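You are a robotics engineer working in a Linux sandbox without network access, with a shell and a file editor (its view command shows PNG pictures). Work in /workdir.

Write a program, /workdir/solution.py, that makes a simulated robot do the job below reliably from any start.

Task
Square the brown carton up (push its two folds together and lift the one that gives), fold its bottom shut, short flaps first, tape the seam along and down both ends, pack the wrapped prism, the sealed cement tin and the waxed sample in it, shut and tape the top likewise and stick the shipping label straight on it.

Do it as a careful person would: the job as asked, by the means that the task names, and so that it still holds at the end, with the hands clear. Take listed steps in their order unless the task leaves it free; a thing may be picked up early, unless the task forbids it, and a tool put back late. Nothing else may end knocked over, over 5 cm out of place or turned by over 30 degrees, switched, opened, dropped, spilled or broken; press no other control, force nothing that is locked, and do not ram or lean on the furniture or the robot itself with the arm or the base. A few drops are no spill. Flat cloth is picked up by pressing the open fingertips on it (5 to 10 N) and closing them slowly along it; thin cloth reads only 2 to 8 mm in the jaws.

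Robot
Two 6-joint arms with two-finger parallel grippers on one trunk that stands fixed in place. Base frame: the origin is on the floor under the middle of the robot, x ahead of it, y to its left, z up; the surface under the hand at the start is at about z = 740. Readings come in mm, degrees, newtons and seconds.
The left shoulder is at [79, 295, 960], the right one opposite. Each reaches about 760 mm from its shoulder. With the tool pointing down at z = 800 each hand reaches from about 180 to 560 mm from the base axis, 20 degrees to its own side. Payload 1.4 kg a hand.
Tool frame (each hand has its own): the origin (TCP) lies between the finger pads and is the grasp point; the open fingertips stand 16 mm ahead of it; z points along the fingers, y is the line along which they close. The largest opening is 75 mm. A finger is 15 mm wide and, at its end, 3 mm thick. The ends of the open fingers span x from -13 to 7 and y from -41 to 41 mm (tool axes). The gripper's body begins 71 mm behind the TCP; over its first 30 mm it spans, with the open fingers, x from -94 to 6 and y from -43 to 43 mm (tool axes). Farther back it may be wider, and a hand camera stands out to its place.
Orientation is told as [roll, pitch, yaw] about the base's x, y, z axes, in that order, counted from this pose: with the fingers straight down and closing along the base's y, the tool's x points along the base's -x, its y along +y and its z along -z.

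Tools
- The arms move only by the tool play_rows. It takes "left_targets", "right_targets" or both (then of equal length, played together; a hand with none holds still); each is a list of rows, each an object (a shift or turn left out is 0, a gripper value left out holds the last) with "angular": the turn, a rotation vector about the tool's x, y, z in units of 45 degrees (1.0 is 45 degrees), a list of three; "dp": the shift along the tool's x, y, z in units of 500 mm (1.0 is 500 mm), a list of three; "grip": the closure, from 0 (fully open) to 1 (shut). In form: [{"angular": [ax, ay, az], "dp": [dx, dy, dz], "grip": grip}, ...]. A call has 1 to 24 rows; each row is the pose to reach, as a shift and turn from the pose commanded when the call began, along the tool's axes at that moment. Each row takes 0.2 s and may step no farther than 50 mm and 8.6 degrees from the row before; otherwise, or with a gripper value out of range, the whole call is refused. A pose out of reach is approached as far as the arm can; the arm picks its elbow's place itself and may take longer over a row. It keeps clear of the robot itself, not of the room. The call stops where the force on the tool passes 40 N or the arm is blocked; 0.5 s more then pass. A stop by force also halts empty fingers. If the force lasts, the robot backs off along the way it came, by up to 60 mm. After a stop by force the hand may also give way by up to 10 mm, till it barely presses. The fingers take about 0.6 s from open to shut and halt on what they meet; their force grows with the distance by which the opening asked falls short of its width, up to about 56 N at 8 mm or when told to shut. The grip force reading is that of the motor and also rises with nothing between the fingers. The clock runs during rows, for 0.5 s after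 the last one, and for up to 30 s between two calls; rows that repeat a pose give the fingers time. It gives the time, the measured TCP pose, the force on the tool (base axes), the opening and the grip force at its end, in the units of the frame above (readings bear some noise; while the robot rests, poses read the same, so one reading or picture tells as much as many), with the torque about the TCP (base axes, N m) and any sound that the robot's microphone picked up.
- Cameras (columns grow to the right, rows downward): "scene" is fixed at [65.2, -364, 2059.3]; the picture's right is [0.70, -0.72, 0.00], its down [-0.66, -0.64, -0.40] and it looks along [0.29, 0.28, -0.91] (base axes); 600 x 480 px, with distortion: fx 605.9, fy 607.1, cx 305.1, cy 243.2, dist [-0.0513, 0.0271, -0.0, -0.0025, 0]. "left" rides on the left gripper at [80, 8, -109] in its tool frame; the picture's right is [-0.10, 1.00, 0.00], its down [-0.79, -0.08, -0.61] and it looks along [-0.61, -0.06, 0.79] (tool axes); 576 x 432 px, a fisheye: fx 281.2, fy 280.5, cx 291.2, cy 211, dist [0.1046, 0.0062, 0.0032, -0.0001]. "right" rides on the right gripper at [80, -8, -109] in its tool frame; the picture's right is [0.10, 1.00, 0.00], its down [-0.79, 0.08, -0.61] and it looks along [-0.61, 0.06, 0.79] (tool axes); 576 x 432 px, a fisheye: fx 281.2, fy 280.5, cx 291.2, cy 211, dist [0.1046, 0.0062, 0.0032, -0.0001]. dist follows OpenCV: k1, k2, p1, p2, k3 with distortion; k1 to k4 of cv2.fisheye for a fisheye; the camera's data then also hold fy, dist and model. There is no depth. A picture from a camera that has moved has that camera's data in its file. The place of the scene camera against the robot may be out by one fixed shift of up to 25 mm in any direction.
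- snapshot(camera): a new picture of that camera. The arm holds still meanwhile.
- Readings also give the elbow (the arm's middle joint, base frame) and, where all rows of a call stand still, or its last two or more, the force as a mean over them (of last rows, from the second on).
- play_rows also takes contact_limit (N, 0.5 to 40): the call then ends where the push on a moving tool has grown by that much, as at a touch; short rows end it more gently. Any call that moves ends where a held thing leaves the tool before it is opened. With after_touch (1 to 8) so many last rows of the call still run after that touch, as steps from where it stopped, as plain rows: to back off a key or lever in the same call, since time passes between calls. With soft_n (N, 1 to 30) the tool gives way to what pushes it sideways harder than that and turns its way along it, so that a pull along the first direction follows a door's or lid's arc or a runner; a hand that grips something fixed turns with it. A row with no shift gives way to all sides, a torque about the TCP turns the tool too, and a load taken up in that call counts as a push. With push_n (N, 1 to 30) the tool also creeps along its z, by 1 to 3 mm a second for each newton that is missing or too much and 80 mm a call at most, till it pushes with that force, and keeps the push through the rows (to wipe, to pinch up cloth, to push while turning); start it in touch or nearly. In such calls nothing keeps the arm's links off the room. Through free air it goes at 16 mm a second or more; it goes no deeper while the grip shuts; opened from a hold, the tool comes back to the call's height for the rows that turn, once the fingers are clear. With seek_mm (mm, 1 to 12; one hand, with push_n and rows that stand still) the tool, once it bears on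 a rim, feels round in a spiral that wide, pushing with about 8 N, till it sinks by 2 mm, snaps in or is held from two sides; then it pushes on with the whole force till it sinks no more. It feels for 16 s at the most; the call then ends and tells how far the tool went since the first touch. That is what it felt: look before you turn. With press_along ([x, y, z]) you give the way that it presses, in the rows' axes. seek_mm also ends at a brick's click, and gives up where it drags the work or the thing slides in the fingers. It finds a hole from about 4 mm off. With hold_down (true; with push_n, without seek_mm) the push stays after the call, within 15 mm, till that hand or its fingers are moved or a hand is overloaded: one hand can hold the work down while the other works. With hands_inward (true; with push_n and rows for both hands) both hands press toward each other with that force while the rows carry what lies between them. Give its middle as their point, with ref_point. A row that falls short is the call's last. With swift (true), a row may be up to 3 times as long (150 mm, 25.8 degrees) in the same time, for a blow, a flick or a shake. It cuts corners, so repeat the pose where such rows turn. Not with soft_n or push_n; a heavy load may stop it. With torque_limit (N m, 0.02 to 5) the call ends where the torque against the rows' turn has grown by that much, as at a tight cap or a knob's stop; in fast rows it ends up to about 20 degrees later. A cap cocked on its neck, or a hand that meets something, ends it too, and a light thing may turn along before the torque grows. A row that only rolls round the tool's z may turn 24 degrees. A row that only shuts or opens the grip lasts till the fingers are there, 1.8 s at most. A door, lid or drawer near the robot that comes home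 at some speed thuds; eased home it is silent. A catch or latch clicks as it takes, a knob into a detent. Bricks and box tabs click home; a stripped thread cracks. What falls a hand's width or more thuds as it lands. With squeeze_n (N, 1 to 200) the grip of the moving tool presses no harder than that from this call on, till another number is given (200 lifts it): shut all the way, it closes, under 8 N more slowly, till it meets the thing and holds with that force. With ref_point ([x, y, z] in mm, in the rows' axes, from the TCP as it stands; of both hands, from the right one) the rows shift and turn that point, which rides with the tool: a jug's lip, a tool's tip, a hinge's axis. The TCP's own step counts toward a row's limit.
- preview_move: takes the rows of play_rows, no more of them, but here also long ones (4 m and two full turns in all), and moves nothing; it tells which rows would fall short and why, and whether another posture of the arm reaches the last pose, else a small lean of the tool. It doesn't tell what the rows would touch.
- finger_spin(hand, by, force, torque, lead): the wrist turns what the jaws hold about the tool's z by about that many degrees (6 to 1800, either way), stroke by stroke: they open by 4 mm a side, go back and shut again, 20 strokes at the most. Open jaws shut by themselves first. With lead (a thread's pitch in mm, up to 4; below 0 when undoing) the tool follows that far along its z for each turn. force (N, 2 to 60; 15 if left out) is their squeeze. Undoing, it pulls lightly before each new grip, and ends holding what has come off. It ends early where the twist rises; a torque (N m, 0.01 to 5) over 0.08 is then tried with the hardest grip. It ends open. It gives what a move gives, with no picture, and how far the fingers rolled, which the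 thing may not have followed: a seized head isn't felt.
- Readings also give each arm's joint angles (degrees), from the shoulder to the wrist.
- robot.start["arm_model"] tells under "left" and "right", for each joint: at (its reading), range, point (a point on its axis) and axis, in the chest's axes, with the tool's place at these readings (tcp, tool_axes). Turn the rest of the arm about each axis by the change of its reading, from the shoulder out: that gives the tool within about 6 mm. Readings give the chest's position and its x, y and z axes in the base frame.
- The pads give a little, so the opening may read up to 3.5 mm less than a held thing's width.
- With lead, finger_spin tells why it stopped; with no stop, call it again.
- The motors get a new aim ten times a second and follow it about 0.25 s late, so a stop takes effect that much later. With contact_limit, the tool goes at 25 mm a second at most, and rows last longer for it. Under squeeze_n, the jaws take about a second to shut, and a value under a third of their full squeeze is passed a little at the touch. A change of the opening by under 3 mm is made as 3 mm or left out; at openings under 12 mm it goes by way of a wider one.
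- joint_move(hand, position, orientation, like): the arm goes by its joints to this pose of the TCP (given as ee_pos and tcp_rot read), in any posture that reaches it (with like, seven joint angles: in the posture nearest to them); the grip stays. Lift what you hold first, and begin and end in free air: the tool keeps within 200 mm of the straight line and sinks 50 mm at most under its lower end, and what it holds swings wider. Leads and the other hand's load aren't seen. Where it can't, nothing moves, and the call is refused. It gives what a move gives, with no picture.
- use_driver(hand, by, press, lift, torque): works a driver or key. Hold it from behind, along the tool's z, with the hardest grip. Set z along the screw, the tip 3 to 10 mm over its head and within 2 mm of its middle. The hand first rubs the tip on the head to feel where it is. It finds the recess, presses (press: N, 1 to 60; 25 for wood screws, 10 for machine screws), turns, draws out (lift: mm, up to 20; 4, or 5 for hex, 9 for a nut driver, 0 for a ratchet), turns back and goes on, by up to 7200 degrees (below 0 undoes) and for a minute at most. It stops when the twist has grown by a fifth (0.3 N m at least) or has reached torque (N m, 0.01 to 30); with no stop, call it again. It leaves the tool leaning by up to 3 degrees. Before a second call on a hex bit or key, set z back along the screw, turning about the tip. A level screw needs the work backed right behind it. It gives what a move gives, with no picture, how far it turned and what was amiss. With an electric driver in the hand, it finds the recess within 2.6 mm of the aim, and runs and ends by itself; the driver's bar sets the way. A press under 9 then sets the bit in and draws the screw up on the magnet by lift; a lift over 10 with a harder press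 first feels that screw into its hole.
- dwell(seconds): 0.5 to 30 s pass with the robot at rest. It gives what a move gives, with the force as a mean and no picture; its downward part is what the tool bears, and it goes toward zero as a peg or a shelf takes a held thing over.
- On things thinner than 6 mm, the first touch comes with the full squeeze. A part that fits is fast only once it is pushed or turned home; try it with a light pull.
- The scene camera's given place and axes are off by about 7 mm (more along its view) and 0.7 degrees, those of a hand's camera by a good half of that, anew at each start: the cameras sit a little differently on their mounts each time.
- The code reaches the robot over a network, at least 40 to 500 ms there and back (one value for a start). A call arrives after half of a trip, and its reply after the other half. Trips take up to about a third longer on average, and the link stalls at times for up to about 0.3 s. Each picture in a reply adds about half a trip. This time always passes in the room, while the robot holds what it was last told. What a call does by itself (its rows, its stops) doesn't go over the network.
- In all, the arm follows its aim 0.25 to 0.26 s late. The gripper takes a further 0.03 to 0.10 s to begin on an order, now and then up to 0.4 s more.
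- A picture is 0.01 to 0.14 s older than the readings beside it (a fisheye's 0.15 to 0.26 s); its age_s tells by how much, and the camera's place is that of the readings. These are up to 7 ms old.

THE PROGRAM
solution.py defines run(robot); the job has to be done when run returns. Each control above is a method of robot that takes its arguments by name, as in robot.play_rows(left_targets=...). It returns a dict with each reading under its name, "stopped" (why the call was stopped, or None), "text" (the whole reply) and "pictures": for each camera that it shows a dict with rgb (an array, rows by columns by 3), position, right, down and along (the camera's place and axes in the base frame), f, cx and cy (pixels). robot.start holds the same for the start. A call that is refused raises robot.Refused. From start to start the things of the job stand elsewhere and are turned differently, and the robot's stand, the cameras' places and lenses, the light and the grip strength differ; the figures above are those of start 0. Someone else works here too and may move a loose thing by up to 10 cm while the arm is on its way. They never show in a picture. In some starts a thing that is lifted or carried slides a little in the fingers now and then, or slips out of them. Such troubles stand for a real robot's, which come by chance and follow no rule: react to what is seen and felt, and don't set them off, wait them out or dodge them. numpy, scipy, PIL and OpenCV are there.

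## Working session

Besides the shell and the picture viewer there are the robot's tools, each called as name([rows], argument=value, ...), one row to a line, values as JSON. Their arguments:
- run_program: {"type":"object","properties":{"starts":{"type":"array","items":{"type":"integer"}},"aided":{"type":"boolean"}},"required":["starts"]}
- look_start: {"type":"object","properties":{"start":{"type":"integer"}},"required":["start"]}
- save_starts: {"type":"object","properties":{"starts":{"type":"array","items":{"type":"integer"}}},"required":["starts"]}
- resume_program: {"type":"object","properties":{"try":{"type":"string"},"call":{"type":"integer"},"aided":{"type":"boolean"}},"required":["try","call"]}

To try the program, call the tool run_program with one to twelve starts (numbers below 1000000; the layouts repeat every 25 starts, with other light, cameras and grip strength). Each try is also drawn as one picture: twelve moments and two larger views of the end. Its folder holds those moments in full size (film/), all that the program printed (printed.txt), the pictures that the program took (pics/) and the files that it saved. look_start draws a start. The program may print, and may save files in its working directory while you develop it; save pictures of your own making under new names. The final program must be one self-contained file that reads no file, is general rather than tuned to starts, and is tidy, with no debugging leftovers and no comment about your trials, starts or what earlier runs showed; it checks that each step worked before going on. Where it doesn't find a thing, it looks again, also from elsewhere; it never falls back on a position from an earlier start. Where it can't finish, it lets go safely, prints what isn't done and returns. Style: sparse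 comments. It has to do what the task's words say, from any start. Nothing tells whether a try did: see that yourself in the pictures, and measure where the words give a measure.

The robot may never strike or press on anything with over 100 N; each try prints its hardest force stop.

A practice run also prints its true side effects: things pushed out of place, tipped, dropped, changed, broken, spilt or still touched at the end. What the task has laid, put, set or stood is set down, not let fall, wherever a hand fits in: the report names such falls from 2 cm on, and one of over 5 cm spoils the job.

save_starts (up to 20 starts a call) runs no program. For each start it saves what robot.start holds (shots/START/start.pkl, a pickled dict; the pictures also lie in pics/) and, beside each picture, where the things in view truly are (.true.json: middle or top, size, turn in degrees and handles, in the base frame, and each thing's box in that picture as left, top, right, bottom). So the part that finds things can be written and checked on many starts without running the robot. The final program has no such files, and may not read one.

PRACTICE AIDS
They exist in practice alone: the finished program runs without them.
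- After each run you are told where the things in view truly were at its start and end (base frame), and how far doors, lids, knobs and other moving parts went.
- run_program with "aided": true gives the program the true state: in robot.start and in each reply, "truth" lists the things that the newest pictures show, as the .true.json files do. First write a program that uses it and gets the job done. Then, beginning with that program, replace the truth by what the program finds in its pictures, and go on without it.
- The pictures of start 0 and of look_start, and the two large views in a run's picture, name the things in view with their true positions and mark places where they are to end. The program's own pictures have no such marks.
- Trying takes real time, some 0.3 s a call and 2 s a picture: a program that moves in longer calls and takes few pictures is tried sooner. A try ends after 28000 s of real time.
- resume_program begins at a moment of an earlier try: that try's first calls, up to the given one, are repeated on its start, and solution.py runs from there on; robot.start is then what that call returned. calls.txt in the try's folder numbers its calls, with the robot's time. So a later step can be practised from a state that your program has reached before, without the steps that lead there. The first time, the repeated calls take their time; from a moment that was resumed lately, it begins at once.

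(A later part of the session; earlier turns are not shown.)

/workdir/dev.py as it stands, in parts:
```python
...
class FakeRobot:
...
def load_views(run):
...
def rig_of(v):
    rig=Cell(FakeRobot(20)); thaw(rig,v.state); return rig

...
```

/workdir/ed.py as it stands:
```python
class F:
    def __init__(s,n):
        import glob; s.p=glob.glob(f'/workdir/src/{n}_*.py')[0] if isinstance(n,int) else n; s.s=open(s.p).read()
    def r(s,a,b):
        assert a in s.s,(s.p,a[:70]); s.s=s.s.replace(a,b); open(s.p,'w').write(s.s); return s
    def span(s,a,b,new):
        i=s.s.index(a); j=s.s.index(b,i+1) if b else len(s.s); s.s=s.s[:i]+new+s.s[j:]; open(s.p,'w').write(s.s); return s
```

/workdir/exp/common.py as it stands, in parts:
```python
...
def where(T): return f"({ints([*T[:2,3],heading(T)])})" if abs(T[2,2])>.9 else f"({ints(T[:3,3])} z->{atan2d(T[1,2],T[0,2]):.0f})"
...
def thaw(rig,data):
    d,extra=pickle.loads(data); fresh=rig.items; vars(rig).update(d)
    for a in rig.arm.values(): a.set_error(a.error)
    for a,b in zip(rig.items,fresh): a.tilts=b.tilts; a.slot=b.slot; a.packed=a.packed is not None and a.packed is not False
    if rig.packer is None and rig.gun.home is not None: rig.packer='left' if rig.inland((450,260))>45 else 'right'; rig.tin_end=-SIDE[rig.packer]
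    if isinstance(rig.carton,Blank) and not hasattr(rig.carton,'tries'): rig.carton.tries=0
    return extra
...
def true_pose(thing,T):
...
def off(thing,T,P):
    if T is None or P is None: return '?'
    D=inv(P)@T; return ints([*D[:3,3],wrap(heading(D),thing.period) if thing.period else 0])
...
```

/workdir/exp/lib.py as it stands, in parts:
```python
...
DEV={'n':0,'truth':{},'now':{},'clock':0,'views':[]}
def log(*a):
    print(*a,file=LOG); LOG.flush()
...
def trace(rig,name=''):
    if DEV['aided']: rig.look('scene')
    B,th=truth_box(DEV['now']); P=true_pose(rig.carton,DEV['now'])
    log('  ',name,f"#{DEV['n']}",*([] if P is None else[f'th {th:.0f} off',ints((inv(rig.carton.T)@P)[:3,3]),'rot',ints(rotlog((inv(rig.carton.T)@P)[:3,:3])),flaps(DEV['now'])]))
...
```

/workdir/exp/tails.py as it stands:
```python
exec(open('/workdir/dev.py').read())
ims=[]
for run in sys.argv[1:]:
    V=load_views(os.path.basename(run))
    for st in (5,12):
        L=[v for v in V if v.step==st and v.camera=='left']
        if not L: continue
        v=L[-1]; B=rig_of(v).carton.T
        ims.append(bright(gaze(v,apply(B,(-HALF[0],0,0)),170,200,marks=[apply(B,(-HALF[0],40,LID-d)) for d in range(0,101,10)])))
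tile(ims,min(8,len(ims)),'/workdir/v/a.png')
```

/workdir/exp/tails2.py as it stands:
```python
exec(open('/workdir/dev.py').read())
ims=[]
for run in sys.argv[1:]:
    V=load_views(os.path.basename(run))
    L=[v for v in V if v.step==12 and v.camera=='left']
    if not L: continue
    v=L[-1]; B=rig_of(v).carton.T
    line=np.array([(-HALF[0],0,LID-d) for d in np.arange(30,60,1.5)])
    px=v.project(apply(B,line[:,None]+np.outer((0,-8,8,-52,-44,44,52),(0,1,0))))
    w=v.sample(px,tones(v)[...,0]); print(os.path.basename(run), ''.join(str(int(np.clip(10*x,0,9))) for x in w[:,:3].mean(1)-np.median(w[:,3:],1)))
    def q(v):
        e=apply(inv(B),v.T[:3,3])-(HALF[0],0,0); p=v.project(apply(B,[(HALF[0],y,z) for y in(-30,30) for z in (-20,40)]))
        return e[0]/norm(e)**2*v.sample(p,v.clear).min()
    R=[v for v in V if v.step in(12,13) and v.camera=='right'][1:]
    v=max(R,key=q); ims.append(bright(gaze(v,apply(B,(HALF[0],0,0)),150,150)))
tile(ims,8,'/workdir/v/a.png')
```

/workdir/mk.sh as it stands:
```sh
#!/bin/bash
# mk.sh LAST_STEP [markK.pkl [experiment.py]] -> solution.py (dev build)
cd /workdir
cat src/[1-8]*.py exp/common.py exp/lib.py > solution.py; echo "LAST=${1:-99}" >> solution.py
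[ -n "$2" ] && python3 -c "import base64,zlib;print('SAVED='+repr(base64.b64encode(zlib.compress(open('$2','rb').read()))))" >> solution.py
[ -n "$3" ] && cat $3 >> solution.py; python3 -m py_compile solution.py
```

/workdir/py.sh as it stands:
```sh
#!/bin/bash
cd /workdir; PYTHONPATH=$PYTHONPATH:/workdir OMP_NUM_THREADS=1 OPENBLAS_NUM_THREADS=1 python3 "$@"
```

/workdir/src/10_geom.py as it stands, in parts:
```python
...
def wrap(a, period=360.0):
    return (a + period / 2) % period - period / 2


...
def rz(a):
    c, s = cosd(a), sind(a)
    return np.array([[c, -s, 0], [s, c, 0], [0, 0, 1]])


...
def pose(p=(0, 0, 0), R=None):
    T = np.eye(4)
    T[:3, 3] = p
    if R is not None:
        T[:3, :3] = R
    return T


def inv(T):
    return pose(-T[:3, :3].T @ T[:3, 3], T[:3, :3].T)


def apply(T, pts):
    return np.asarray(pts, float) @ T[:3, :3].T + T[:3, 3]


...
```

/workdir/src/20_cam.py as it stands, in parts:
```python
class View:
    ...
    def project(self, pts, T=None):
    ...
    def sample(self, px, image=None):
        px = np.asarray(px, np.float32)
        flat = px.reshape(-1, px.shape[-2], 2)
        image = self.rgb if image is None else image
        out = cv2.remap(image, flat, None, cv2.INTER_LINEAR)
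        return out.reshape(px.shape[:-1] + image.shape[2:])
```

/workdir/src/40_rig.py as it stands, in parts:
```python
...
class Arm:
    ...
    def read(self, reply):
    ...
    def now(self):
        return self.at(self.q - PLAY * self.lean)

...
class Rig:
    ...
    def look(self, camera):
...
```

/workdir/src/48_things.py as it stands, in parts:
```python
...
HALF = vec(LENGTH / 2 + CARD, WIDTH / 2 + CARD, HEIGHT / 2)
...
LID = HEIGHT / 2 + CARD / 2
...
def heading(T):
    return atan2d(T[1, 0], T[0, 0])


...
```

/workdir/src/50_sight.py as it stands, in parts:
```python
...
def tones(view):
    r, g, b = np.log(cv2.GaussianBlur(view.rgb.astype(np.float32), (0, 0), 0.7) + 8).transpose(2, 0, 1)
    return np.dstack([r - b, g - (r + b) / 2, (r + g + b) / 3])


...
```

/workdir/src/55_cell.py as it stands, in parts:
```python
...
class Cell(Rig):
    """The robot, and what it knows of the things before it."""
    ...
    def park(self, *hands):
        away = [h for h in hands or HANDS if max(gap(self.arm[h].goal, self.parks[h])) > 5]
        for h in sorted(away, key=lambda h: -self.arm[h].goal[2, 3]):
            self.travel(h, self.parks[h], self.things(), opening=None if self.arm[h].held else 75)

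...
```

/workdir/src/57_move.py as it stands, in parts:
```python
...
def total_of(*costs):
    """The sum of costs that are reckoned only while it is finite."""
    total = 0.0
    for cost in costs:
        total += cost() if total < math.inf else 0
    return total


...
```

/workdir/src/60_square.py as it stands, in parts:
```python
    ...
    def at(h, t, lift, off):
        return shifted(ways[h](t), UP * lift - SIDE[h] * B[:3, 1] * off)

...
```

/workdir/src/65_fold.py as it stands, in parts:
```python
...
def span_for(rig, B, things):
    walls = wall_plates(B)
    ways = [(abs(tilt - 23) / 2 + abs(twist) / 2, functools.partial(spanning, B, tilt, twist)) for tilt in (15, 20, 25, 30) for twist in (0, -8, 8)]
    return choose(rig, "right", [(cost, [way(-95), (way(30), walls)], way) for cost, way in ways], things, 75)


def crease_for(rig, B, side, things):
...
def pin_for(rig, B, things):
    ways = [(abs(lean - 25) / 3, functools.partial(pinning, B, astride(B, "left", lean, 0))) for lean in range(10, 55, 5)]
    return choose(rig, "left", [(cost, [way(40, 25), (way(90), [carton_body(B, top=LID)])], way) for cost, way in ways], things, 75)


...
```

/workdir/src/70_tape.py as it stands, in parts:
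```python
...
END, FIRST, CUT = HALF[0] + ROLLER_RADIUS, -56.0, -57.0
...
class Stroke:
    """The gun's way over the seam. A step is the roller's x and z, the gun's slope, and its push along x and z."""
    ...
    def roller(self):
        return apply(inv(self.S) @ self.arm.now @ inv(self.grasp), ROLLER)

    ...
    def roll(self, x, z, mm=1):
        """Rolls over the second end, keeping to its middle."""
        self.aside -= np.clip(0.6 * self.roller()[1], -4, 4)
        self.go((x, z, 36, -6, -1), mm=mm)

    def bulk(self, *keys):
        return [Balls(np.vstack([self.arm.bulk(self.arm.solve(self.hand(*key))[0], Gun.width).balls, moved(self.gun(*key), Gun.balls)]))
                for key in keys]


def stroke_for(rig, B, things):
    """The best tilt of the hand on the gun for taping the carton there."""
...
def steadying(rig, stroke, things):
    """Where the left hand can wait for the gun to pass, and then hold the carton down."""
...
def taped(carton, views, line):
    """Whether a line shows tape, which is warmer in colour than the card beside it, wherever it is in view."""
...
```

resume_program(try="127_start36", call=601, aided=true)

```text
start 36: the program ran to its end; ended at 1290 s after 64 calls; force stops 0; side effects: none; picture: runs/130_start36/film.png
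truly, at the start (base frame, mm): wrapped prism middle [563.0, 95.0, 760.0], turned 86.0 degrees; brown carton inside top [517.0, -262.0, 818.0], turned -115.0 degrees; sealed cement tin middle [538.0, -50.0, 760.0], turned 150.0 degrees; waxed sample middle [637.0, -95.0, 760.0], turned 3.0 degrees; shipping label middle [718.0, -1.0, 815.0], turned -102.0 degrees; brown carton front bottom flap middle [477.0, -243.0, 742.0], turned to 0.0 degrees (shut 90.0, open 0.0); brown carton left bottom flap middle [496.0, -213.0, 748.0], turned to 0.0 degrees (shut 90.0, open 0.0); brown carton back bottom flap middle [414.0, -379.0, 751.0], turned to 0.0 degrees (shut 90.0, open 0.0); brown carton right bottom flap middle [402.0, -413.0, 744.0], turned to -0.0 degrees (shut 90.0, open 0.0); brown carton left wall middle [572.0, -249.0, 748.0], turned to 2.0 degrees (shut 90.0, open 0.0); brown carton back wall middle [494.0, -417.0, 751.0], turned to 178.0 degrees (shut 90.0, open 0.0); brown carton left top flap middle [649.0, -285.0, 748.0], turned to 0.0 degrees (shut 90.0, open 0.0); brown carton front top flap middle [638.0, -319.0, 742.0], turned to 0.0 degrees (shut 90.0, open 0.0); brown carton back top flap middle [574.0, -455.0, 751.0], turned to 0.0 degrees (shut 90.0, open 0.0)
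truly, at the end (base frame, mm): brown carton middle [451.0, -227.0, 792.0], turned 119.0 degrees; shipping label middle [718.0, -1.0, 815.0], turned -102.0 degrees; brown carton front top flap middle [484.0, -208.0, 843.0], turned to 90.2 degrees (shut 90.0, open 0.0); red tape gun middle [492.0, -580.0, 769.0], turned 37.0 degrees; brown carton left top flap middle [553.0, -252.0, 839.0], turned to 89.9 degrees (shut 90.0, open 0.0); brown carton left wall middle [572.0, -285.0, 792.0], turned to 88.9 degrees (shut 90.0, open 0.0); brown carton right top flap middle [482.0, -124.0, 839.0], turned to 89.9 degrees (shut 90.0, open 0.0); brown carton back top flap middle [551.0, -168.0, 843.0], turned to 90.2 degrees (shut 90.0, open 0.0); brown carton right wall middle [463.0, -91.0, 792.0], turned to 88.9 degrees (shut 90.0, open 0.0)
truly, parts that move: brown carton front bottom flap turns from 90 (shut) to 0 (open) degrees: 0 at the start, -0.3 to 90.3 on the way, 90 at the end; brown carton left bottom flap turns from 90 (shut) to 0 (open) degrees: 0 at the start, -0.8 to 137.1 on the way, 89.7 at the end; brown carton back bottom flap turns from 90 (shut) to 0 (open) degrees: 0 at the start, -2.2 to 90.3 on the way, 90 at the end; brown carton right bottom flap turns from 90 (shut) to 0 (open) degrees: -0 at the start, -0 to 131.2 on the way, 89.7 at the end; brown carton left wall turns from 90 (shut) to 0 (open) degrees: 2 at the start, 2 to 135 on the way, 88.9 at the end; brown carton back wall turns from 90 (shut) to 0 (open) degrees: 178 at the start, 45 to 178 on the way, 91.1 at the end; brown carton left top flap turns from 90 (shut) to 0 (open) degrees: 0 at the start, 0 to 122.7 on the way, 89.9 at the end; brown carton front top flap turns from 90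 (shut) to 0 (open) degrees: 0 at the start, -1.2 to 90.2 on the way, 90.2 at the end
```

```bash
cd /workdir && for r in runs/129* runs/130*; do grep "gun 1[12]" $r/log.txt | tail -n +3; done; ./py.sh exp/tails2.py runs/129* runs/130*
```

```text
rip    gun 122 -37 36 -6 -1 at 103 8 -37 F 3 1 -2
   gun 120 -44 36 -6 -1 at 101 5 -41 F 4 1 -2
   gun 116 -51 36 -6 -1 at 94 3 -50 F 3 1 -2
   gun 114 -57 36 -6 -1 at 94 2 -56 F 4 0 -3
   gun 114 -49 36 -6 -1 at 94 1 -53 F 4 1 -6
   gun 114 -39 36 -6 -1 at 93 1 -44 F 3 1 -7
   gun 114 -49 36 -6 -1 at 93 -1 -47 F 3 1 -2
   gun 114 -60 36 -6 -1 at 93 -2 -59 F 2 1 -3
snap    gun 114 -57 60 -4 -1 at 89 -4 -56 F 4 -2 -5
rip    gun 122 -37 36 -6 -1 at 102 8 -40 F 3 0 -3
   gun 120 -44 36 -6 -1 at 102 6 -45 F 3 1 -2
   gun 116 -51 36 -6 -1 at 101 1 -51 F 5 1 -2
snap, rip    gun 114 -57 36 -6 -1 at 100 -1 -57 F 4 0 -3
   gun 114 -49 36 -6 -1 at 96 3 -56 F 5 -1 -7
   gun 114 -39 36 -6 -1 at 93 2 -46 F 3 0 -6
   gun 114 -49 36 -6 -1 at 93 1 -51 F 5 2 -2
   gun 114 -60 36 -6 -1 at 93 0 -63 F 2 2 -2
snap    gun 114 -57 60 -4 -1 at 98 -11 -55 F 5 -1 -5
129_start39 55555555542002355555
130_start36 44444444444444444444
```

```bash
cd /workdir && grep -n "def trace" -A14 exp/lib.py; grep -n "def true_pose" -A32 exp/common.py; grep -h "   cut \|   held " runs/129*/log.txt runs/130*/log.txt | cut -c1-80
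```

```text
21:def trace(rig,name=''):
22-    if DEV['aided']: rig.look('scene')
23-    B,th=truth_box(DEV['now']); P=true_pose(rig.carton,DEV['now'])
24-    log('  ',name,f"#{DEV['n']}",*([] if P is None else[f'th {th:.0f} off',ints((inv(rig.carton.T)@P)[:3,3]),'rot',ints(rotlog((inv(rig.carton.T)@P)[:3,:3])),flaps(DEV['now'])]))
25-def dev_trouble(rig,t):
26-    if isinstance(t,rig.robot.Refused): DEV['n']+=1
27-    log('TROUBLE',DEV['n'],t,[f.name for f in traceback.extract_tb(t.__traceback__)][1:-1])
28-def run(robot):
29-    rig=Cell(robot); first=0; DEV['aided']='truth' in robot.start; DEV['step']=0
30-    if 'SAVED' in globals():
31-        x=thaw(rig,zlib.decompress(base64.b64decode(SAVED))); first,DEV['n']=x['k'],x['n']
32-        if 'left_ee_pos' in robot.start:
33-            for a in rig.arm.values(): a.read(robot.start)
34-    try:
35-        if 'main' in globals(): main(rig)
32:def true_pose(thing,T):
33-    if isinstance(thing,Blank):
34-        if 'brown carton' not in T: return None
35-        t=T['brown carton']; a=t['centre']; b=T.get('brown carton back wall',{}).get('pivot')
36-        return on_table(a[0],a[1],atan2d(b[1]-a[1],b[0]-a[0]) if b and thing.corner<40 else t['yaw'])
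37-    if isinstance(thing,Carton):
38-        B=truth_box(T)[0]
39-        return None if B is None else min((B@pose(R=R) for R in(np.eye(3),rx(180),ry(180),rz(180))),key=lambda P:gap(P,thing.T)[1])
40-    t=T.get(NAMES.get(thing.name,thing.name))
41-    if t and thing.name!='leaflet': return pose(t['handles'][0] if 'handles' in t else t['centre'],rz(t['yaw']))
42-    if t: return thing.at(*t['centre'][:2],t['yaw'])
43-def off(thing,T,P):
44-    if T is None or P is None: return '?'
45-    D=inv(P)@T; return ints([*D[:3,3],wrap(heading(D),thing.period) if thing.period else 0])
46-def flaps(N): return '/'.join(' '.join(str(round(N[n]['now'])) if n in N else '-' for k in('right','left','front','back') for n in[f'brown carton {k} {e} flap']) for e in('bottom','top'))
   held #582 th 90 off -1 2 0 rot 0 0 0 - 90 - -/90 90 90 90
   cut 3 #595 th 90 off 34 2 0 rot 0 0 3 - 90 - -/90 90 90 90
   held #638 th 89 off 0 0 0 rot 0 0 -1 - 90 - -/90 90 90 90
   cut 3 #651 th 89 off 23 0 0 rot 0 0 1 - 90 - -/90 90 90 90
```

```bash
cd /workdir && cat > exp/e_roll.py <<'E'
_go=Stroke.go
def go(self,*k,**kw):
    r=_go(self,*k,**kw)
    if self.step[0]>80 or self.step[3]==6:
        self.rig.look('scene'); t=DEV['now'].get('red tape gun'); P=true_pose(self.rig.carton,DEV['now']); self.rig.look('right')
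        if t and P is not None:
            S=inv(P@pose((0,0,LID),rz(180))); log('      true',np.round(apply(S,t['handles'][0]),1),np.round(apply(S,t['centre']),1),round(wrap(t['yaw']-heading(P)),1),'read',np.round(apply(inv(self.S)@self.arm.now@inv(self.grasp),[(0,0,0),(94,17,0)]),1).ravel(),off(self.rig.carton,P,self.rig.carton.T))
    return r
Stroke.go=go
E
./mk.sh 12 runs/128_start39/mark12.pkl exp/e_roll.py
```

```text
(no output)
```

resume_program(try="128_start39", call=544, aided=true)

```text
start 39: the program ran to its end; ended at 1158 s after 84 calls; force stops 0; side effects: none; picture: runs/131_start39/film.png
truly, at the start (base frame, mm): brown carton middle [511.0, -195.0, 742.0], turned -129.0 degrees; wrapped prism middle [375.0, 96.0, 760.0], turned -91.0 degrees; brown carton inside top [477.0, -168.0, 818.0], turned -129.0 degrees; sealed cement tin middle [493.0, 70.0, 760.0], turned -174.0 degrees; waxed sample middle [643.0, 181.0, 760.0], turned -56.0 degrees; shipping label middle [659.0, 38.0, 815.0], turned -115.0 degrees; brown carton back bottom flap middle [349.0, -257.0, 751.0], turned to 0.0 degrees (shut 90.0, open 0.0); brown carton front bottom flap middle [442.0, -140.0, 742.0], turned to 0.0 degrees (shut 90.0, open 0.0); brown carton right bottom flap middle [330.0, -287.0, 744.0], turned to -0.0 degrees (shut 90.0, open 0.0); brown carton left bottom flap middle [467.0, -115.0, 748.0], turned to 0.0 degrees (shut 90.0, open 0.0); brown carton back wall middle [418.0, -313.0, 751.0], turned to 178.0 degrees (shut 90.0, open 0.0); brown carton left wall middle [533.0, -168.0, 748.0], turned to 2.0 degrees (shut 90.0, open 0.0); brown carton back top flap middle [487.0, -368.0, 751.0], turned to 0.0 degrees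 (shut 90.0, open 0.0); brown carton front top flap middle [581.0, -251.0, 742.0], turned to 0.0 degrees (shut 90.0, open 0.0); brown carton left top flap middle [600.0, -221.0, 748.0], turned to 0.0 degrees (shut 90.0, open 0.0)
truly, at the end (base frame, mm): brown carton middle [436.0, -241.0, 792.0], turned 118.0 degrees; shipping label middle [659.0, 38.0, 815.0], turned -115.0 degrees; red tape gun middle [451.0, -529.0, 769.0], turned 40.0 degrees; brown carton front top flap middle [470.0, -223.0, 843.0], turned to 90.2 degrees (shut 90.0, open 0.0)
truly, parts that move: brown carton back bottom flap turns from 90 (shut) to 0 (open) degrees: 0 at the start, 0 to 90 on the way, 90 at the end; brown carton front bottom flap turns from 90 (shut) to 0 (open) degrees: 0 at the start, 0 to 0 on the way, 0 at the end; brown carton right bottom flap turns from 90 (shut) to 0 (open) degrees: -0 at the start, -0 to -0 on the way, -0 at the end; brown carton left bottom flap turns from 90 (shut) to 0 (open) degrees: 0 at the start, 0 to 89.7 on the way, 89.7 at the end; brown carton back wall turns from 90 (shut) to 0 (open) degrees: 178 at the start, 90.2 to 178 on the way, 90.2 at the end; brown carton left wall turns from 90 (shut) to 0 (open) degrees: 2 at the start, 2 to 89.8 on the way, 89.8 at the end; brown carton back top flap turns from 90 (shut) to 0 (open) degrees: 0 at the start, 0 to 90.3 on the way, 90.3 at the end; brown carton front top flap turns from 90 (shut) to 0 (open) degrees: 0 at the start, 0 to 90.3 on the way, 90.2 at the end
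```

```bash
cd /workdir && grep -B1 " true \| hold" runs/131*/log.txt | grep -v '^--' | tr -s ' ' | head -28; ./py.sh exp/tails2.py runs/131*; cat > /tmp/t.py <<'E'
exec(open('/workdir/dev.py').read())
V=[v for v in load_views('131_start39') if v.camera=='right']
print(len(V)); print({k:v for k,v in V[6].truth['red tape gun'].items()} if hasattr(V[6],'truth') else V[6].__dict__.keys())
E
./py.sh /tmp/t.py
```

```text
 pin -1 -7 #568 th 90 off -1 2 0 rot 0 0 0 - 90 - -/90 90 90 90
 hold [-0. 0.5 -0.1 0.7] 0.85
rip gun -126 -56 92 6 0 at -117 4 -61 F -8 -2 -5
 true [-171.7 2.3 176.3] [-183.3 3.7 81.3] -170.3 read [-167.4 -0.9 172.6 -178.1 0.6 77.7] -1 2 0 0
snap, rip, rip gun -126 -36 92 6 1 at -125 1 -37 F -7 1 -7
 true [-166.3 4.1 200.3] [-180.6 4.6 106.3] 170.7 read [-170.7 0.9 197.3 -183.5 1.2 102.7] -1 2 0 0
 on #580 th 90 off -1 2 0 rot 0 0 0 - 90 - -/90 90 90 90
 hold [-0. 0.4 -0. 0.1] 0.85
rip, rip, rip, rip gun 90 12 42 0 -7 at 90 -1 11 F -2 2 4
 true [249.6 -0.4 190.4] [166.9 -0.8 142.4] 0.7 read [240.9 -0.9 196. 160. -1. 145.1] -1 2 0 0
 hold [ 0.1 0.1 -0. 0.2] 0.85
 gun 128 -18 36 0 -1 at 129 -1 -21 F 0 -1 -3
 true [305.5 -2.3 141.4] [219.7 -2.3 101.4] -0.3 read [297. -1.4 148.8 211.5 -1.1 106.2] -1 2 0 0
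 gun 126 -20 36 -5 -1 at 118 7 -22 F 3 0 -3
 true [299.7 -0.5 137.4] [213. 2.2 98.4] -1.3 read [289.9 -0.2 143.7 203.5 2.8 103. ] -1 2 0 0
rip gun 122 -37 36 -6 -1 at 104 8 -36 F 4 1 -2
 true [305.9 -12.1 116.4] [217.9 -5.8 80.4] -4.5 read [281.3 -4.4 122.6 193.5 0.4 85.1] 15 1 0 2
 gun 120 -44 36 -6 -1 at 103 5 -44 F 5 0 -2
 true [305.9 -14.4 108.4] [217.9 -8. 73.4] -3.5 read [281.1 -6.3 115. 193.3 -2.1 77.6] 15 1 0 2
rip gun 116 -51 36 -6 -1 at 95 5 -49 F 3 1 -3
 true [308.3 -20.9 99.4] [219.5 -13.1 65.4] -6.1 read [274.5 -9.8 106.6 186.3 -4. 70.6] 25 2 0 2
 gun 114 -57 36 -6 -1 at 94 2 -57 F 4 0 -2
 true [307.6 -22.2 93.6] [219.7 -15. 58.5] -5.0 read [273.7 -11.3 99.7 185.5 -6.1 63.3] 25 2 0 2
snap, rip, snap gun 114 -57 60 -4 -1 at 95 -8 -57 F 5 -3 -4
 true [234. -19. 157.4] [167.4 -14.5 89.4] -3.7 read [195.2 -13.9 159.6 129.4 -11.1 90.4] 28 2 0 2
 gun 150 -57 60 0 0 at 149 -15 -55 F -2 2 -3
 true [273.3 -19.3 164.4] [210.7 -18.1 92.4] -0.7 read [235.5 -13.1 167. 174.2 -13.8 93.7] 28 2 0 2
131_start39 55555555555555555555
16
{'name': 'red tape gun', 'centre': [418.0, -30.0, 987.0], 'size': [307.0, 125.0, 58.0], 'yaw': -63.0, 'tilt': 90, 'foot_top_z': [839.0, 1135.0], 'handles': [[381.0, 44.0, 1035.0]]}
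```

```bash
cd /workdir && for r in 128_start34 126_start35 128_start39 127_start33; do echo $r; awk '/^== 5/{p=1} /TROUBLE|^== 6/{if(p)exit} p&&/gun 1[125]|held|cut/' runs/$r/log.txt | tr -s ' ' | cut -c1-52 | paste -sd'|' ; done
```

```text
128_start34
 held #266 th 90 off 0 -1 0 rot 0 0 0 90 90 90 90/0 | gun 128 -18 36 0 -1 at 128 4 -24 F -2 1 -2| gun 126 -20 36 -5 -1 at 117 10 -22 F 2 1 -1| gun 125 -36 36 -6 -1 at 116 6 -37 F 3 0 -2| gun 124 -44 36 -6 -1 at 116 2 -45 F 3 0 -2| gun 123 -51 36 -6 -1 at 116 -1 -50 F 5 1 -3| gun 122 -57 36 -6 -1 at 116 -2 -56 F 5 1 -2|snap gun 122 -57 60 -4 -1 at 118 -12 -52 F 6 1 -3| gun 150 -57 60 0 0 at 149 -12 -52 F 0 -2 -4| cut 2 #275 th 90 off 0 0 0 rot 0 0 0 90 90 90 90/0 
126_start35
 held #294 th 90 off -1 1 0 rot 0 0 0 90 90 90 90/0 | gun 128 -18 36 0 -1 at 129 3 -24 F -1 1 -3| gun 126 -20 36 -5 -1 at 118 10 -22 F 2 1 -2| gun 125 -36 36 -6 -1 at 117 6 -40 F 3 1 -2| gun 124 -44 36 -6 -1 at 117 3 -47 F 5 1 -2| gun 123 -51 36 -6 -1 at 117 -1 -53 F 5 2 -1| gun 122 -57 36 -6 -1 at 117 -1 -59 F 5 0 -1|snap gun 122 -57 60 -4 -1 at 119 -12 -52 F 7 3 -4| gun 150 -57 60 0 0 at 149 -14 -53 F -2 -2 -4| cut 2 #303 th 90 off 0 2 0 rot 0 0 0 90 90 90 90/0 
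128_start39
 held #287 th 90 off 0 1 0 rot 0 0 0 90 90 90 90/- 1| gun 128 -18 36 0 -1 at 127 1 -19 F -2 1 -3| gun 126 -20 36 -5 -1 at 117 7 -20 F 3 0 -2|rip gun 125 -36 36 -6 -1 at 117 5 -36 F 5 0 -2|rip gun 124 -44 36 -6 -1 at 117 1 -41 F 6 1 -2| gun 123 -51 36 -6 -1 at 117 -1 -48 F 5 1 -1| gun 122 -57 36 -6 -1 at 117 -2 -54 F 5 1 -2|snap gun 122 -57 60 -4 -1 at 119 -7 -54 F 5 1 -4| gun 150 -57 60 0 0 at 149 -6 -57 F -1 2 -6| cut 3 #296 th 90 off 1 1 0 rot 0 0 0 90 90 90 90/- 
127_start33
 held #321 th 90 off -1 0 0 rot 0 0 0 90 90 90 90/0 | gun 128 -18 36 0 -1 at 127 5 -25 F 0 1 -3| gun 126 -20 36 -5 -1 at 119 8 -22 F 3 1 -2|rip, rip gun 125 -36 36 -6 -1 at 117 3 -37 F 4 1 -1| gun 124 -44 36 -6 -1 at 118 -1 -43 F 5 0 -2| gun 123 -51 36 -6 -1 at 118 -2 -48 F 5 0 -1| gun 122 -57 36 -6 -1 at 118 0 -55 F 5 0 -1|snap gun 122 -57 60 -4 -1 at 120 -7 -52 F 7 2 -4| gun 150 -57 60 0 0 at 146 -6 -54 F -2 -1 -4| cut 2 #330 th 90 off -1 0 0 rot 0 0 0 90 90 90 90/0
```

```bash
cd /workdir && cat > /tmp/e.py <<'E'
from ed import F
F(70).span('    give = 3 if steady else 12\n','    trace(rig, f"cut','''    stroke.go((106, 12, 38, 0.5, -6), (114, 13, 36, 0, 0), (END, 10, 36, 0, 0), (END, -12, 36, 0, -1), mm=5)
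    stroke.go((END - 6, -14, 36, -3.5, -1), mm=2, rest=2)
    wall, push = np.clip(stroke.roller()[0] + 1, END - 16, END), -5.5 if steady else -4.3
    for z in (-20, -29, -37, -44, -51, CUT):
        stroke.aside -= np.clip(0.6 * stroke.roller()[1], -4, 4)
        stroke.go((wall, z, 36, push, -1), mm=1.2)
    stroke.go((wall, CUT, 60, -4, -1))
    stroke.go((wall, CUT, 60, 0, 0), (END + 25, CUT, 60, 0, 0))
''').span('    def roll(self','    def bulk(self','')
F(70).r('''    tail = [(-HALF[0], 0, LID - down) for down in range(8, 44, 4)]
''','''    carton.tapings += 1
    tail = [(-HALF[0], 0, LID - down) for down in range(10, 53 if carton.tapings < 3 else 38)]
''').r("apply(carton.T, tail[-1]), apply","apply(carton.T, (-HALF[0], 0, 10)), apply").r('''    rig.park()


def taping_place''','''    rig.park()


def taping_place''').span("        px = view.project(apply(carton.T, np.array(line)","    return bare < 4",'''        px = view.project(apply(carton.T, np.array(line)[:, None] + np.outer((0, -8, 8, -56, -44, 44, 56), (0, 1, 0))))
        warmth = np.where(view.sample(px, view.clear) > 0.9, view.sample(px, tones(view)[..., 0]), np.nan)
        warmth = warmth[np.isfinite(warmth[:, :3]).all(1) & (np.isfinite(warmth[:, 3:]).sum(1) > 1)]
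        contrast = np.array([np.abs(row[:3] - np.nanmedian(row[3:])).max() for row in warmth])
        log("   tape", "".join(str(int(min(9, 10 * c))) for c in contrast))  # dev
        bare += (contrast < max(0.09, np.median(contrast) / 2)).sum() if len(contrast) else 0
''').r("    return bare < 4","    return bare < 3")
E
PYTHONPATH=. python3 /tmp/e.py; sed -n 111,122p src/48_things.py; cat > /tmp/t.py <<'E'
exec(open('/workdir/dev.py').read())
import glob
def log(*a): print(a[1],end=' ')
for run in sorted(glob.glob('runs/12[0-8]*')):
    if not os.path.exists(run+'/views.z'): continue
    V=load_views(os.path.basename(run)); out=''
    for st in (5,12):
        L=[v for v in V if v.step==st and v.camera=='left']
        if not L: continue
        c=rig_of(L[-1]).carton; S=[v for v in V if v.step==st and v.camera=='scene'][-1]; msgs=[]
        log=lambda *a:msgs.append(a[1])
        r=taped(c,[S],[(x,0,LID) for x in range(-100,101,5)]),taped(c,[L[-1]],[(-HALF[0],0,LID-d) for d in range(10,53)])
        out+=f' | {r[0]:d} {len(msgs[0])} {min(msgs[0],default="")}-{max(msgs[0],default="")} {r[1]:d} {len(msgs[1])} {min(msgs[1],default="")}-{max(msgs[1],default="")}'
    print(run[5:],out)
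E
./py.sh /tmp/t.py
```

```text
class Carton(Thing):
    """The squared carton: x along it, z out of the end that is being worked on. `upper` holds that end's flap angles."""

    name, hint, period = "carton", "card", 180

    def __init__(self, T, lower):
        self.T, self.lower, self.weight = T, lower, Blank.weight
        self.height = self.bottom = RIM if lower == OPEN else LID
        self.fold(OPEN)

    def solids(self, upper):
        plates = wall_plates(pose()) + flap_plates(pose(), 1, upper) + flap_plates(pose(), -1, self.lower)
120_start12  | 1 41 6-7 1 43 6-7 | 1 41 6-7 1 43 4-4
120_start21  | 1 41 7-7 1 43 5-5 | 1 41 6-7 1 43 5-6
120_start3  | 1 41 6-7 1 43 5-6 | 1 41 6-6 1 43 5-5
120_start4  | 1 41 6-8 1 43 5-5
120_start9  | 1 41 6-7 1 43 5-5 | 1 41 6-7 1 43 5-6
121_start4 
122_start14  | 1 41 5-7 1 43 6-6
122_start22  | 1 41 6-6 1 43 4-5 | 1 41 6-6 1 43 4-4
122_start23  | 1 41 5-7 1 43 5-5 | 1 41 6-7 1 43 5-6
122_start24 
122_start4 
123_start1 
123_start14  | 1 41 5-7 1 43 5-5 | 1 41 6-7 1 43 5-5
123_start2  | 1 41 6-6 1 43 4-5 | 1 41 6-6 1 43 6-7
123_start24  | 1 41 6-7 1 43 5-6 | 1 41 6-7 1 43 5-5
124_start1 
126_start26  | 1 41 7-8 1 43 5-6 | 1 41 6-8 1 43 4-5
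126_start29  | 1 41 7-7 1 43 5-6 | 1 41 6-7 0 43 0-5
126_start30  | 1 41 6-7 1 43 6-7 | 1 41 7-7 0 43 0-4
126_start31  | 1 41 7-7 1 43 5-5 | 1 41 7-7 1 43 4-5
126_start35  | 1 41 6-7 0 43 0-7 | 1 41 6-7 1 43 4-5
127_start33  | 1 41 6-7 1 43 6-6 | 1 41 7-7 1 43 5-5
127_start36  | 1 41 7-7 1 43 5-6 | 1 41 6-7 0 43 0-5
127_start41  | 1 41 6-7 1 43 5-6 | 1 41 6-7 1 43 4-5
127_start55  | 1 41 6-7 1 43 6-6 | 1 41 7-7 0 43 0-5
127_start56  | 1 41 6-7 1 43 4-5 | 1 41 6-7 1 43 4-6
128_start34  | 1 41 6-7 1 43 5-6 | 1 41 6-7 1 43 5-5
128_start37  | 1 41 6-7 1 43 6-7 | 1 41 6-7 1 43 4-4
128_start39  | 1 41 6-7 1 43 4-5 | 1 41 6-7 0 43 0-6
128_start45  | 1 41 5-7 1 43 4-5 | 1 41 6-7 1 43 4-5
128_start46  | 1 41 6-7 1 43 4-5 | 1 41 6-6 1 43 4-4
```

```bash
cd /workdir && sed -i 's/    name, hint, period = "carton", "card", 180$/    name, hint, period, tapings = "carton", "card", 180, 0/' src/48_things.py && grep -n tapings src/*.py | wc -l; ./py.sh exp/tails.py 126_start35 126_start30; ./mk.sh 12 runs/128_start39/mark12.pkl
```

```text
3
```

View /workdir/v/a.png

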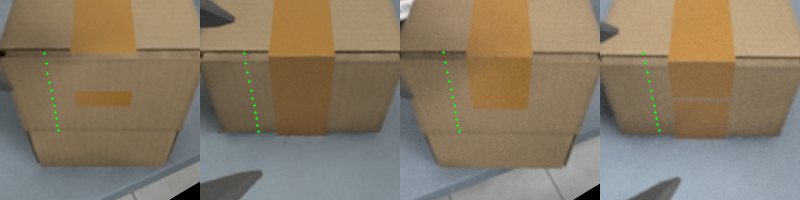

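resume_program(try="128_start39", call=544, aided=true)

```text
start 39: the program ran to its end; ended at 1862 s after 455 calls; force stops 0; side effects: none; picture: runs/132_start39/film.png
truly, at the start (base frame, mm): brown carton middle [511.0, -195.0, 742.0], turned -129.0 degrees; wrapped prism middle [375.0, 96.0, 760.0], turned -91.0 degrees; brown carton inside top [477.0, -168.0, 818.0], turned -129.0 degrees; sealed cement tin middle [493.0, 70.0, 760.0], turned -174.0 degrees; waxed sample middle [643.0, 181.0, 760.0], turned -56.0 degrees; shipping label middle [659.0, 38.0, 815.0], turned -115.0 degrees; brown carton back bottom flap middle [349.0, -257.0, 751.0], turned to 0.0 degrees (shut 90.0, open 0.0); brown carton front bottom flap middle [442.0, -140.0, 742.0], turned to 0.0 degrees (shut 90.0, open 0.0); brown carton right bottom flap middle [330.0, -287.0, 744.0], turned to -0.0 degrees (shut 90.0, open 0.0); brown carton left bottom flap middle [467.0, -115.0, 748.0], turned to 0.0 degrees (shut 90.0, open 0.0); brown carton back wall middle [418.0, -313.0, 751.0], turned to 178.0 degrees (shut 90.0, open 0.0); brown carton left wall middle [533.0, -168.0, 748.0], turned to 2.0 degrees (shut 90.0, open 0.0); brown carton back top flap middle [487.0, -368.0, 751.0], turned to 0.0 degrees (shut 90.0, open 0.0); brown carton front top flap middle [581.0, -251.0, 742.0], turned to 0.0 degrees (shut 90.0, open 0.0); brown carton left top flap middle [600.0, -221.0, 748.0], turned to 0.0 degrees (shut 90.0, open 0.0)
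truly, at the end (base frame, mm): brown carton middle [419.0, -206.0, 792.0], turned 122.0 degrees; shipping label middle [659.0, 38.0, 815.0], turned -115.0 degrees; red tape gun middle [449.0, -519.0, 769.0], turned 45.0 degrees
truly, parts that move: brown carton back bottom flap turns from 90 (shut) to 0 (open) degrees: 0 at the start, 0 to 90 on the way, 90 at the end; brown carton front bottom flap turns from 90 (shut) to 0 (open) degrees: 0 at the start, 0 to 90 on the way, 90 at the end; brown carton right bottom flap turns from 90 (shut) to 0 (open) degrees: -0 at the start, -0 to -0 on the way, -0 at the end; brown carton left bottom flap turns from 90 (shut) to 0 (open) degrees: 0 at the start, 0 to 89.7 on the way, 89.7 at the end; brown carton back wall turns from 90 (shut) to 0 (open) degrees: 178 at the start, 90.2 to 178 on the way, 90.2 at the end; brown carton left wall turns from 90 (shut) to 0 (open) degrees: 2 at the start, 2 to 89.8 on the way, 89.8 at the end; brown carton back top flap turns from 90 (shut) to 0 (open) degrees: 0 at the start, 0 to 90.3 on the way, 90.3 at the end; brown carton front top flap turns from 90 (shut) to 0 (open) degrees: 0 at the start, 0 to 90.3 on the way, 90.3 at the end
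setback: the tape does not reach down the second end
setback: the tape does not reach down the second end
setback: the tape does not reach down the second end
setback: the tape does not reach down the second end
setback: stopped in row 17 (right hand): the held thing left the tool; the commanded pose is now the measured one
setback: the tape does not reach down the second end
```

```bash
cd /workdir && grep "gun 1[125]\|cut \|   tape " runs/132*/log.txt | tr -s ' ' | cut -c1-52 | paste -sd'|'; grep "^== 5" runs/128_start34/log.txt | cut -c1-40
```

```text
 gun 126 -12 36 0 -1 at 127 0 -14 F -1 -1 -3| gun 120 -14 36 -4 -1 at 118 3 -16 F 4 -1 -4| gun 119 -20 36 -4 -1 at 117 1 -20 F 6 0 -2| gun 119 -29 36 -4 -1 at 117 1 -29 F 4 0 -2| gun 119 -37 36 -4 -1 at 117 0 -37 F 5 0 -2| gun 119 -44 36 -4 -1 at 117 0 -44 F 4 0 -1| gun 119 -51 36 -4 -1 at 117 1 -51 F 4 1 -2| gun 119 -57 36 -4 -1 at 117 0 -58 F 5 0 -2|snap gun 119 -57 60 -4 -1 at 104 1 -57 F 4 -3 -4| gun 150 -57 60 0 0 at 150 -6 -54 F -2 3 -2| cut 3 #594 th 90 off 17 1 0 rot 0 0 2 - 90 - -/90 9| tape 77666666766666666666666666666666666666666| tape 0000000000000000000000000000000000000012355| gun 126 -12 36 0 -1 at 127 -1 -14 F 0 -1 -2|rip gun 120 -14 36 -4 -1 at 118 3 -17 F 3 0 -3| gun 119 -20 36 -4 -1 at 118 3 -24 F 4 0 -2| gun 119 -29 36 -4 -1 at 118 1 -31 F 3 1 -3| gun 119 -37 36 -4 -1 at 118 1 -40 F 3 -1 -2| gun 119 -44 36 -4 -1 at 118 0 -47 F 3 1 -2| gun 119 -51 36 -4 -1 at 118 -1 -53 F 3 -1 -2| gun 119 -57 36 -4 -1 at 117 0 -58 F 4 0 -2|snap gun 119 -57 60 -4 -1 at 107 -1 -56 F 4 -1 -4| gun 150 -57 60 0 0 at 150 -5 -55 F -1 3 -4| cut 3 #663 th 90 off 15 0 0 rot 0 0 2 - - - -/90 90| tape 66667666666666666666666666666666666666666| tape 6666666666655421000000000000000000000011345| gun 126 -12 36 0 -1 at 126 0 -14 F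 0 -1 -2| gun 120 -14 36 -4 -1 at 119 4 -17 F 4 0 -2| gun 120 -20 36 -4 -1 at 118 2 -24 F 4 1 -2| gun 120 -29 36 -4 -1 at 118 1 -32 F 5 1 -2| gun 120 -37 36 -4 -1 at 118 0 -39 F 4 1 -1| gun 120 -44 36 -4 -1 at 118 0 -46 F 4 0 -2| gun 120 -51 36 -4 -1 at 117 0 -55 F 4 1 -2| gun 120 -57 36 -4 -1 at 117 0 -61 F 4 0 -2|snap gun 120 -57 60 -4 -1 at 103 -1 -54 F 3 -3 -5| gun 150 -57 60 0 0 at 150 -4 -56 F -2 2 -4| cut 3 #733 th 90 off 19 1 0 rot 0 0 1 - - - -/90 90| tape 66666666666666666666666666666666666666666| tape 6666666666665421000000000000| gun 126 -12 36 0 -1 at 126 0 -15 F -1 -1 -2| gun 120 -14 36 -4 -1 at 118 4 -19 F 4 0 -3| gun 119 -20 36 -4 -1 at 118 2 -23 F 4 1 -2| gun 119 -29 36 -4 -1 at 117 0 -32 F 4 0 -2| gun 119 -37 36 -4 -1 at 117 0 -39 F 3 0 -2| gun 119 -44 36 -4 -1 at 116 0 -46 F 3 1 -2| gun 119 -51 36 -4 -1 at 116 0 -54 F 4 0 -1| gun 119 -57 36 -4 -1 at 117 1 -61 F 4 0 -3|snap, rip, snap gun 119 -57 60 -4 -1 at 101 0 -54 F | gun 150 -57 60 0 0 at 150 -5 -55 F 0 2 -4| cut 3 #802 th 90 off 22 1 0 rot 0 0 1 - - - -/90 90| tape 67666666666666666666666666666666666666666| tape 5555555555544311000000000000| gun 126 -12 36 0 -1 at 127 -1 -15 F 1 -1 -3| gun 120 -14 36 -4 -1 at 119 4 -20 F 4 -1 -4| gun 120 -20 36 -4 -1 at 118 3 -23 F 4 1 -2| gun 120 -29 36 -4 -1 at 118 0 -33 F 4 0 -2| gun 120 -37 36 -4 -1 at 118 -1 -40 F 4 0 -2| gun 120 -44 36 -4 -1 at 118 -1 -46 F 4 0 -1| gun 120 -51 36 -4 -1 at 117 -1 -52 F 3 0 -2| gun 120 -57 36 -4 -1 at 118 0 -59 F 3 -1 -2|snap gun 120 -57 60 -4 -1 at 107 2 -56 F 5 -2 -4| gun 150 -57 60 0 0 at 149 -4 -56 F -2 2 -4| cut 3 #982 th 90 off 16 0 0 rot 0 0 2 - - - -/90 90| tape 67766676667666666666666666666666666666666| tape 6655556666665532100000000000
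== 5 taping the bottom #214 t474 cpu61 t
```

```bash
cd /workdir; cat > /tmp/t.py <<'E'
exec(open('/workdir/dev.py').read())
rig=Cell(FakeRobot(20)); thaw(rig,open('runs/128_start45/mark11.pkl','rb').read())
c=rig.carton; things=[]; rig.things=lambda *a:[]
for h in (-25,-35,-45,-55,-65,-80):
    print('heading',h)
    for x in (420,460,500,540):
        row=[]
        for y in (-60,-120,-180,-240):
            B=c.at(x,y,h); cs,g=stroke_for(rig,B,things)
            st=steadying(rig,Stroke(rig,B,g),things)[0] if g is not None else 999
            rest=total_of(lambda: span_for(rig, B, things)[0], lambda: crease_for(rig, B, 2, things)[0],lambda: crease_for(rig, B, 3, things)[0],lambda:pin_for(rig,B,things)[0]) if g is not None else 999
            row.append('/'.join('  -' if v>900 else f'{v:3.0f}' for v in (cs,st,rest)))
        print(x,' | '.join(row))
E
./py.sh /tmp/t.py; sed -n 189,240p src/65_fold.py
```

```text
heading -25
420  43/  4/  - |   -/  -/  - |   -/  -/  - |   -/  -/  -
460   1/  6/  - |   4/  6/  - |   -/  -/  - |   -/  -/  -
500   4/  7/  - |  15/  7/  - |   -/  -/  - |   -/  -/  -
540  61/ 23/  - |   -/  -/  - |   -/  -/  - |   -/  -/  -
heading -35
420  19/  6/  - |  15/  6/  - |   7/ 12/  - |   -/  -/  -
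460   0/  6/  - |   1/ 11/  - |   2/ 41/  - |   -/  -/  -
500   0/ 49/  - |   1/  -/  - |   2/  -/  - |   -/  -/  -
540   0/  -/  - |   1/  -/  - |  26/  -/ 32 |   -/  -/  -
heading -45
420   7/ 15/  - |   0/ 24/  - |   2/ 49/  - |   6/  -/  -
460   0/ 62/  - |   0/ 56/  - |   1/  -/  - |   2/  -/  -
500   0/  -/  - |   0/  -/  - |   1/  -/  - |   1/  -/ 29
540   0/  -/  - |   0/  -/  - |   0/  -/ 29 |   4/  -/  -
heading -55
420   1/  -/  - |   0/  -/  - |   0/  -/  - |   1/  -/  -
460   0/  -/  - |   0/  -/  - |   0/  -/  - |   1/  -/ 33
500   0/  -/  - |   0/  -/  - |   0/  -/ 65 |   1/  -/ 25
540   0/  -/  - |   0/  -/  - |   0/  -/ 26 |   0/  -/  -
heading -65
420   0/  -/  - |   0/  -/  - |   0/  -/  - |   0/  -/  -
460   0/  -/  - |   0/  -/  - |   0/  -/  - |   0/  -/ 29
500   0/  -/  - |   0/  -/  - |   0/  -/  - |   0/  -/ 32
540   0/  -/  - |   0/  -/  - |   0/  -/ 24 |   0/  -/  -
heading -80
420   2/  -/  - |   2/  -/  - |   1/  -/  - |   1/  -/  -
460   1/  -/  - |   1/  -/  - |   0/  -/  - |   0/  -/ 25
500   1/  -/  - |   0/  -/  - |   0/  -/ 26 |   0/  -/  -
540   2/  -/  - |   0/  -/ 27 |   0/  -/  - |   0/  -/  -
def pin_reach(angle):
    return float(np.interp(angle, (45, 85), (37.5, 24)))


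def pinning(B, R, angle, lift=0.0):
    height = HEIGHT / 2 - 0.5 + ((HALF[1] - CARD / 2 - pin_reach(angle)) * cosd(angle) + CARD / 2) / sind(angle)
    return tip_on(apply(B, (-25, 0, height + lift)), R, -UP)


def pin_for(rig, B, things):
    ways = [(abs(lean - 25) / 3, functools.partial(pinning, B, astride(B, "left", lean, 0))) for lean in range(10, 55, 5)]
    return choose(rig, "left", [(cost, [way(40, 25), (way(90), [carton_body(B, top=LID)])], way) for cost, way in ways], things, 75)


def pin_flaps(rig, pin):
    """The left hand presses both long flaps shut, a finger on each."""
    def force(angle):
        return -UP * 840 * np.clip((angle - 40) / 32, 0, 1) * sind(angle) ** 2 / (HALF[1] - CARD / 2 - pin_reach(angle))

    first = rig.carton.upper[2] - 5
    rig.travel("left", pin(first, 25), rig.things(), opening=2 * pin_reach(first))
    rig.watch("left")
    rig.trim("left")
    rig.go("left", pin(first), mm=8)
    angles = [*np.linspace(40, 90, 14), 90, 90]
    rig.follow({"left": [pin(max(a, first)) for a in angles]}, {"left": [force(a) for a in angles[:-1]] + [force(90) - UP * 4]}, 4, 2,
               [2 * pin_reach(max(a, first)) for a in angles])
    _, aside, above = (rig.arm["left"].now - pin(90))[:3, 3] @ rig.carton.T[:3, :3]
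    trace(rig, f"pin {aside:.0f} {above:.0f}")  # dev
    require(abs(aside) < 9 and -25 < above < 4, "the long flaps are not pressed shut")
```

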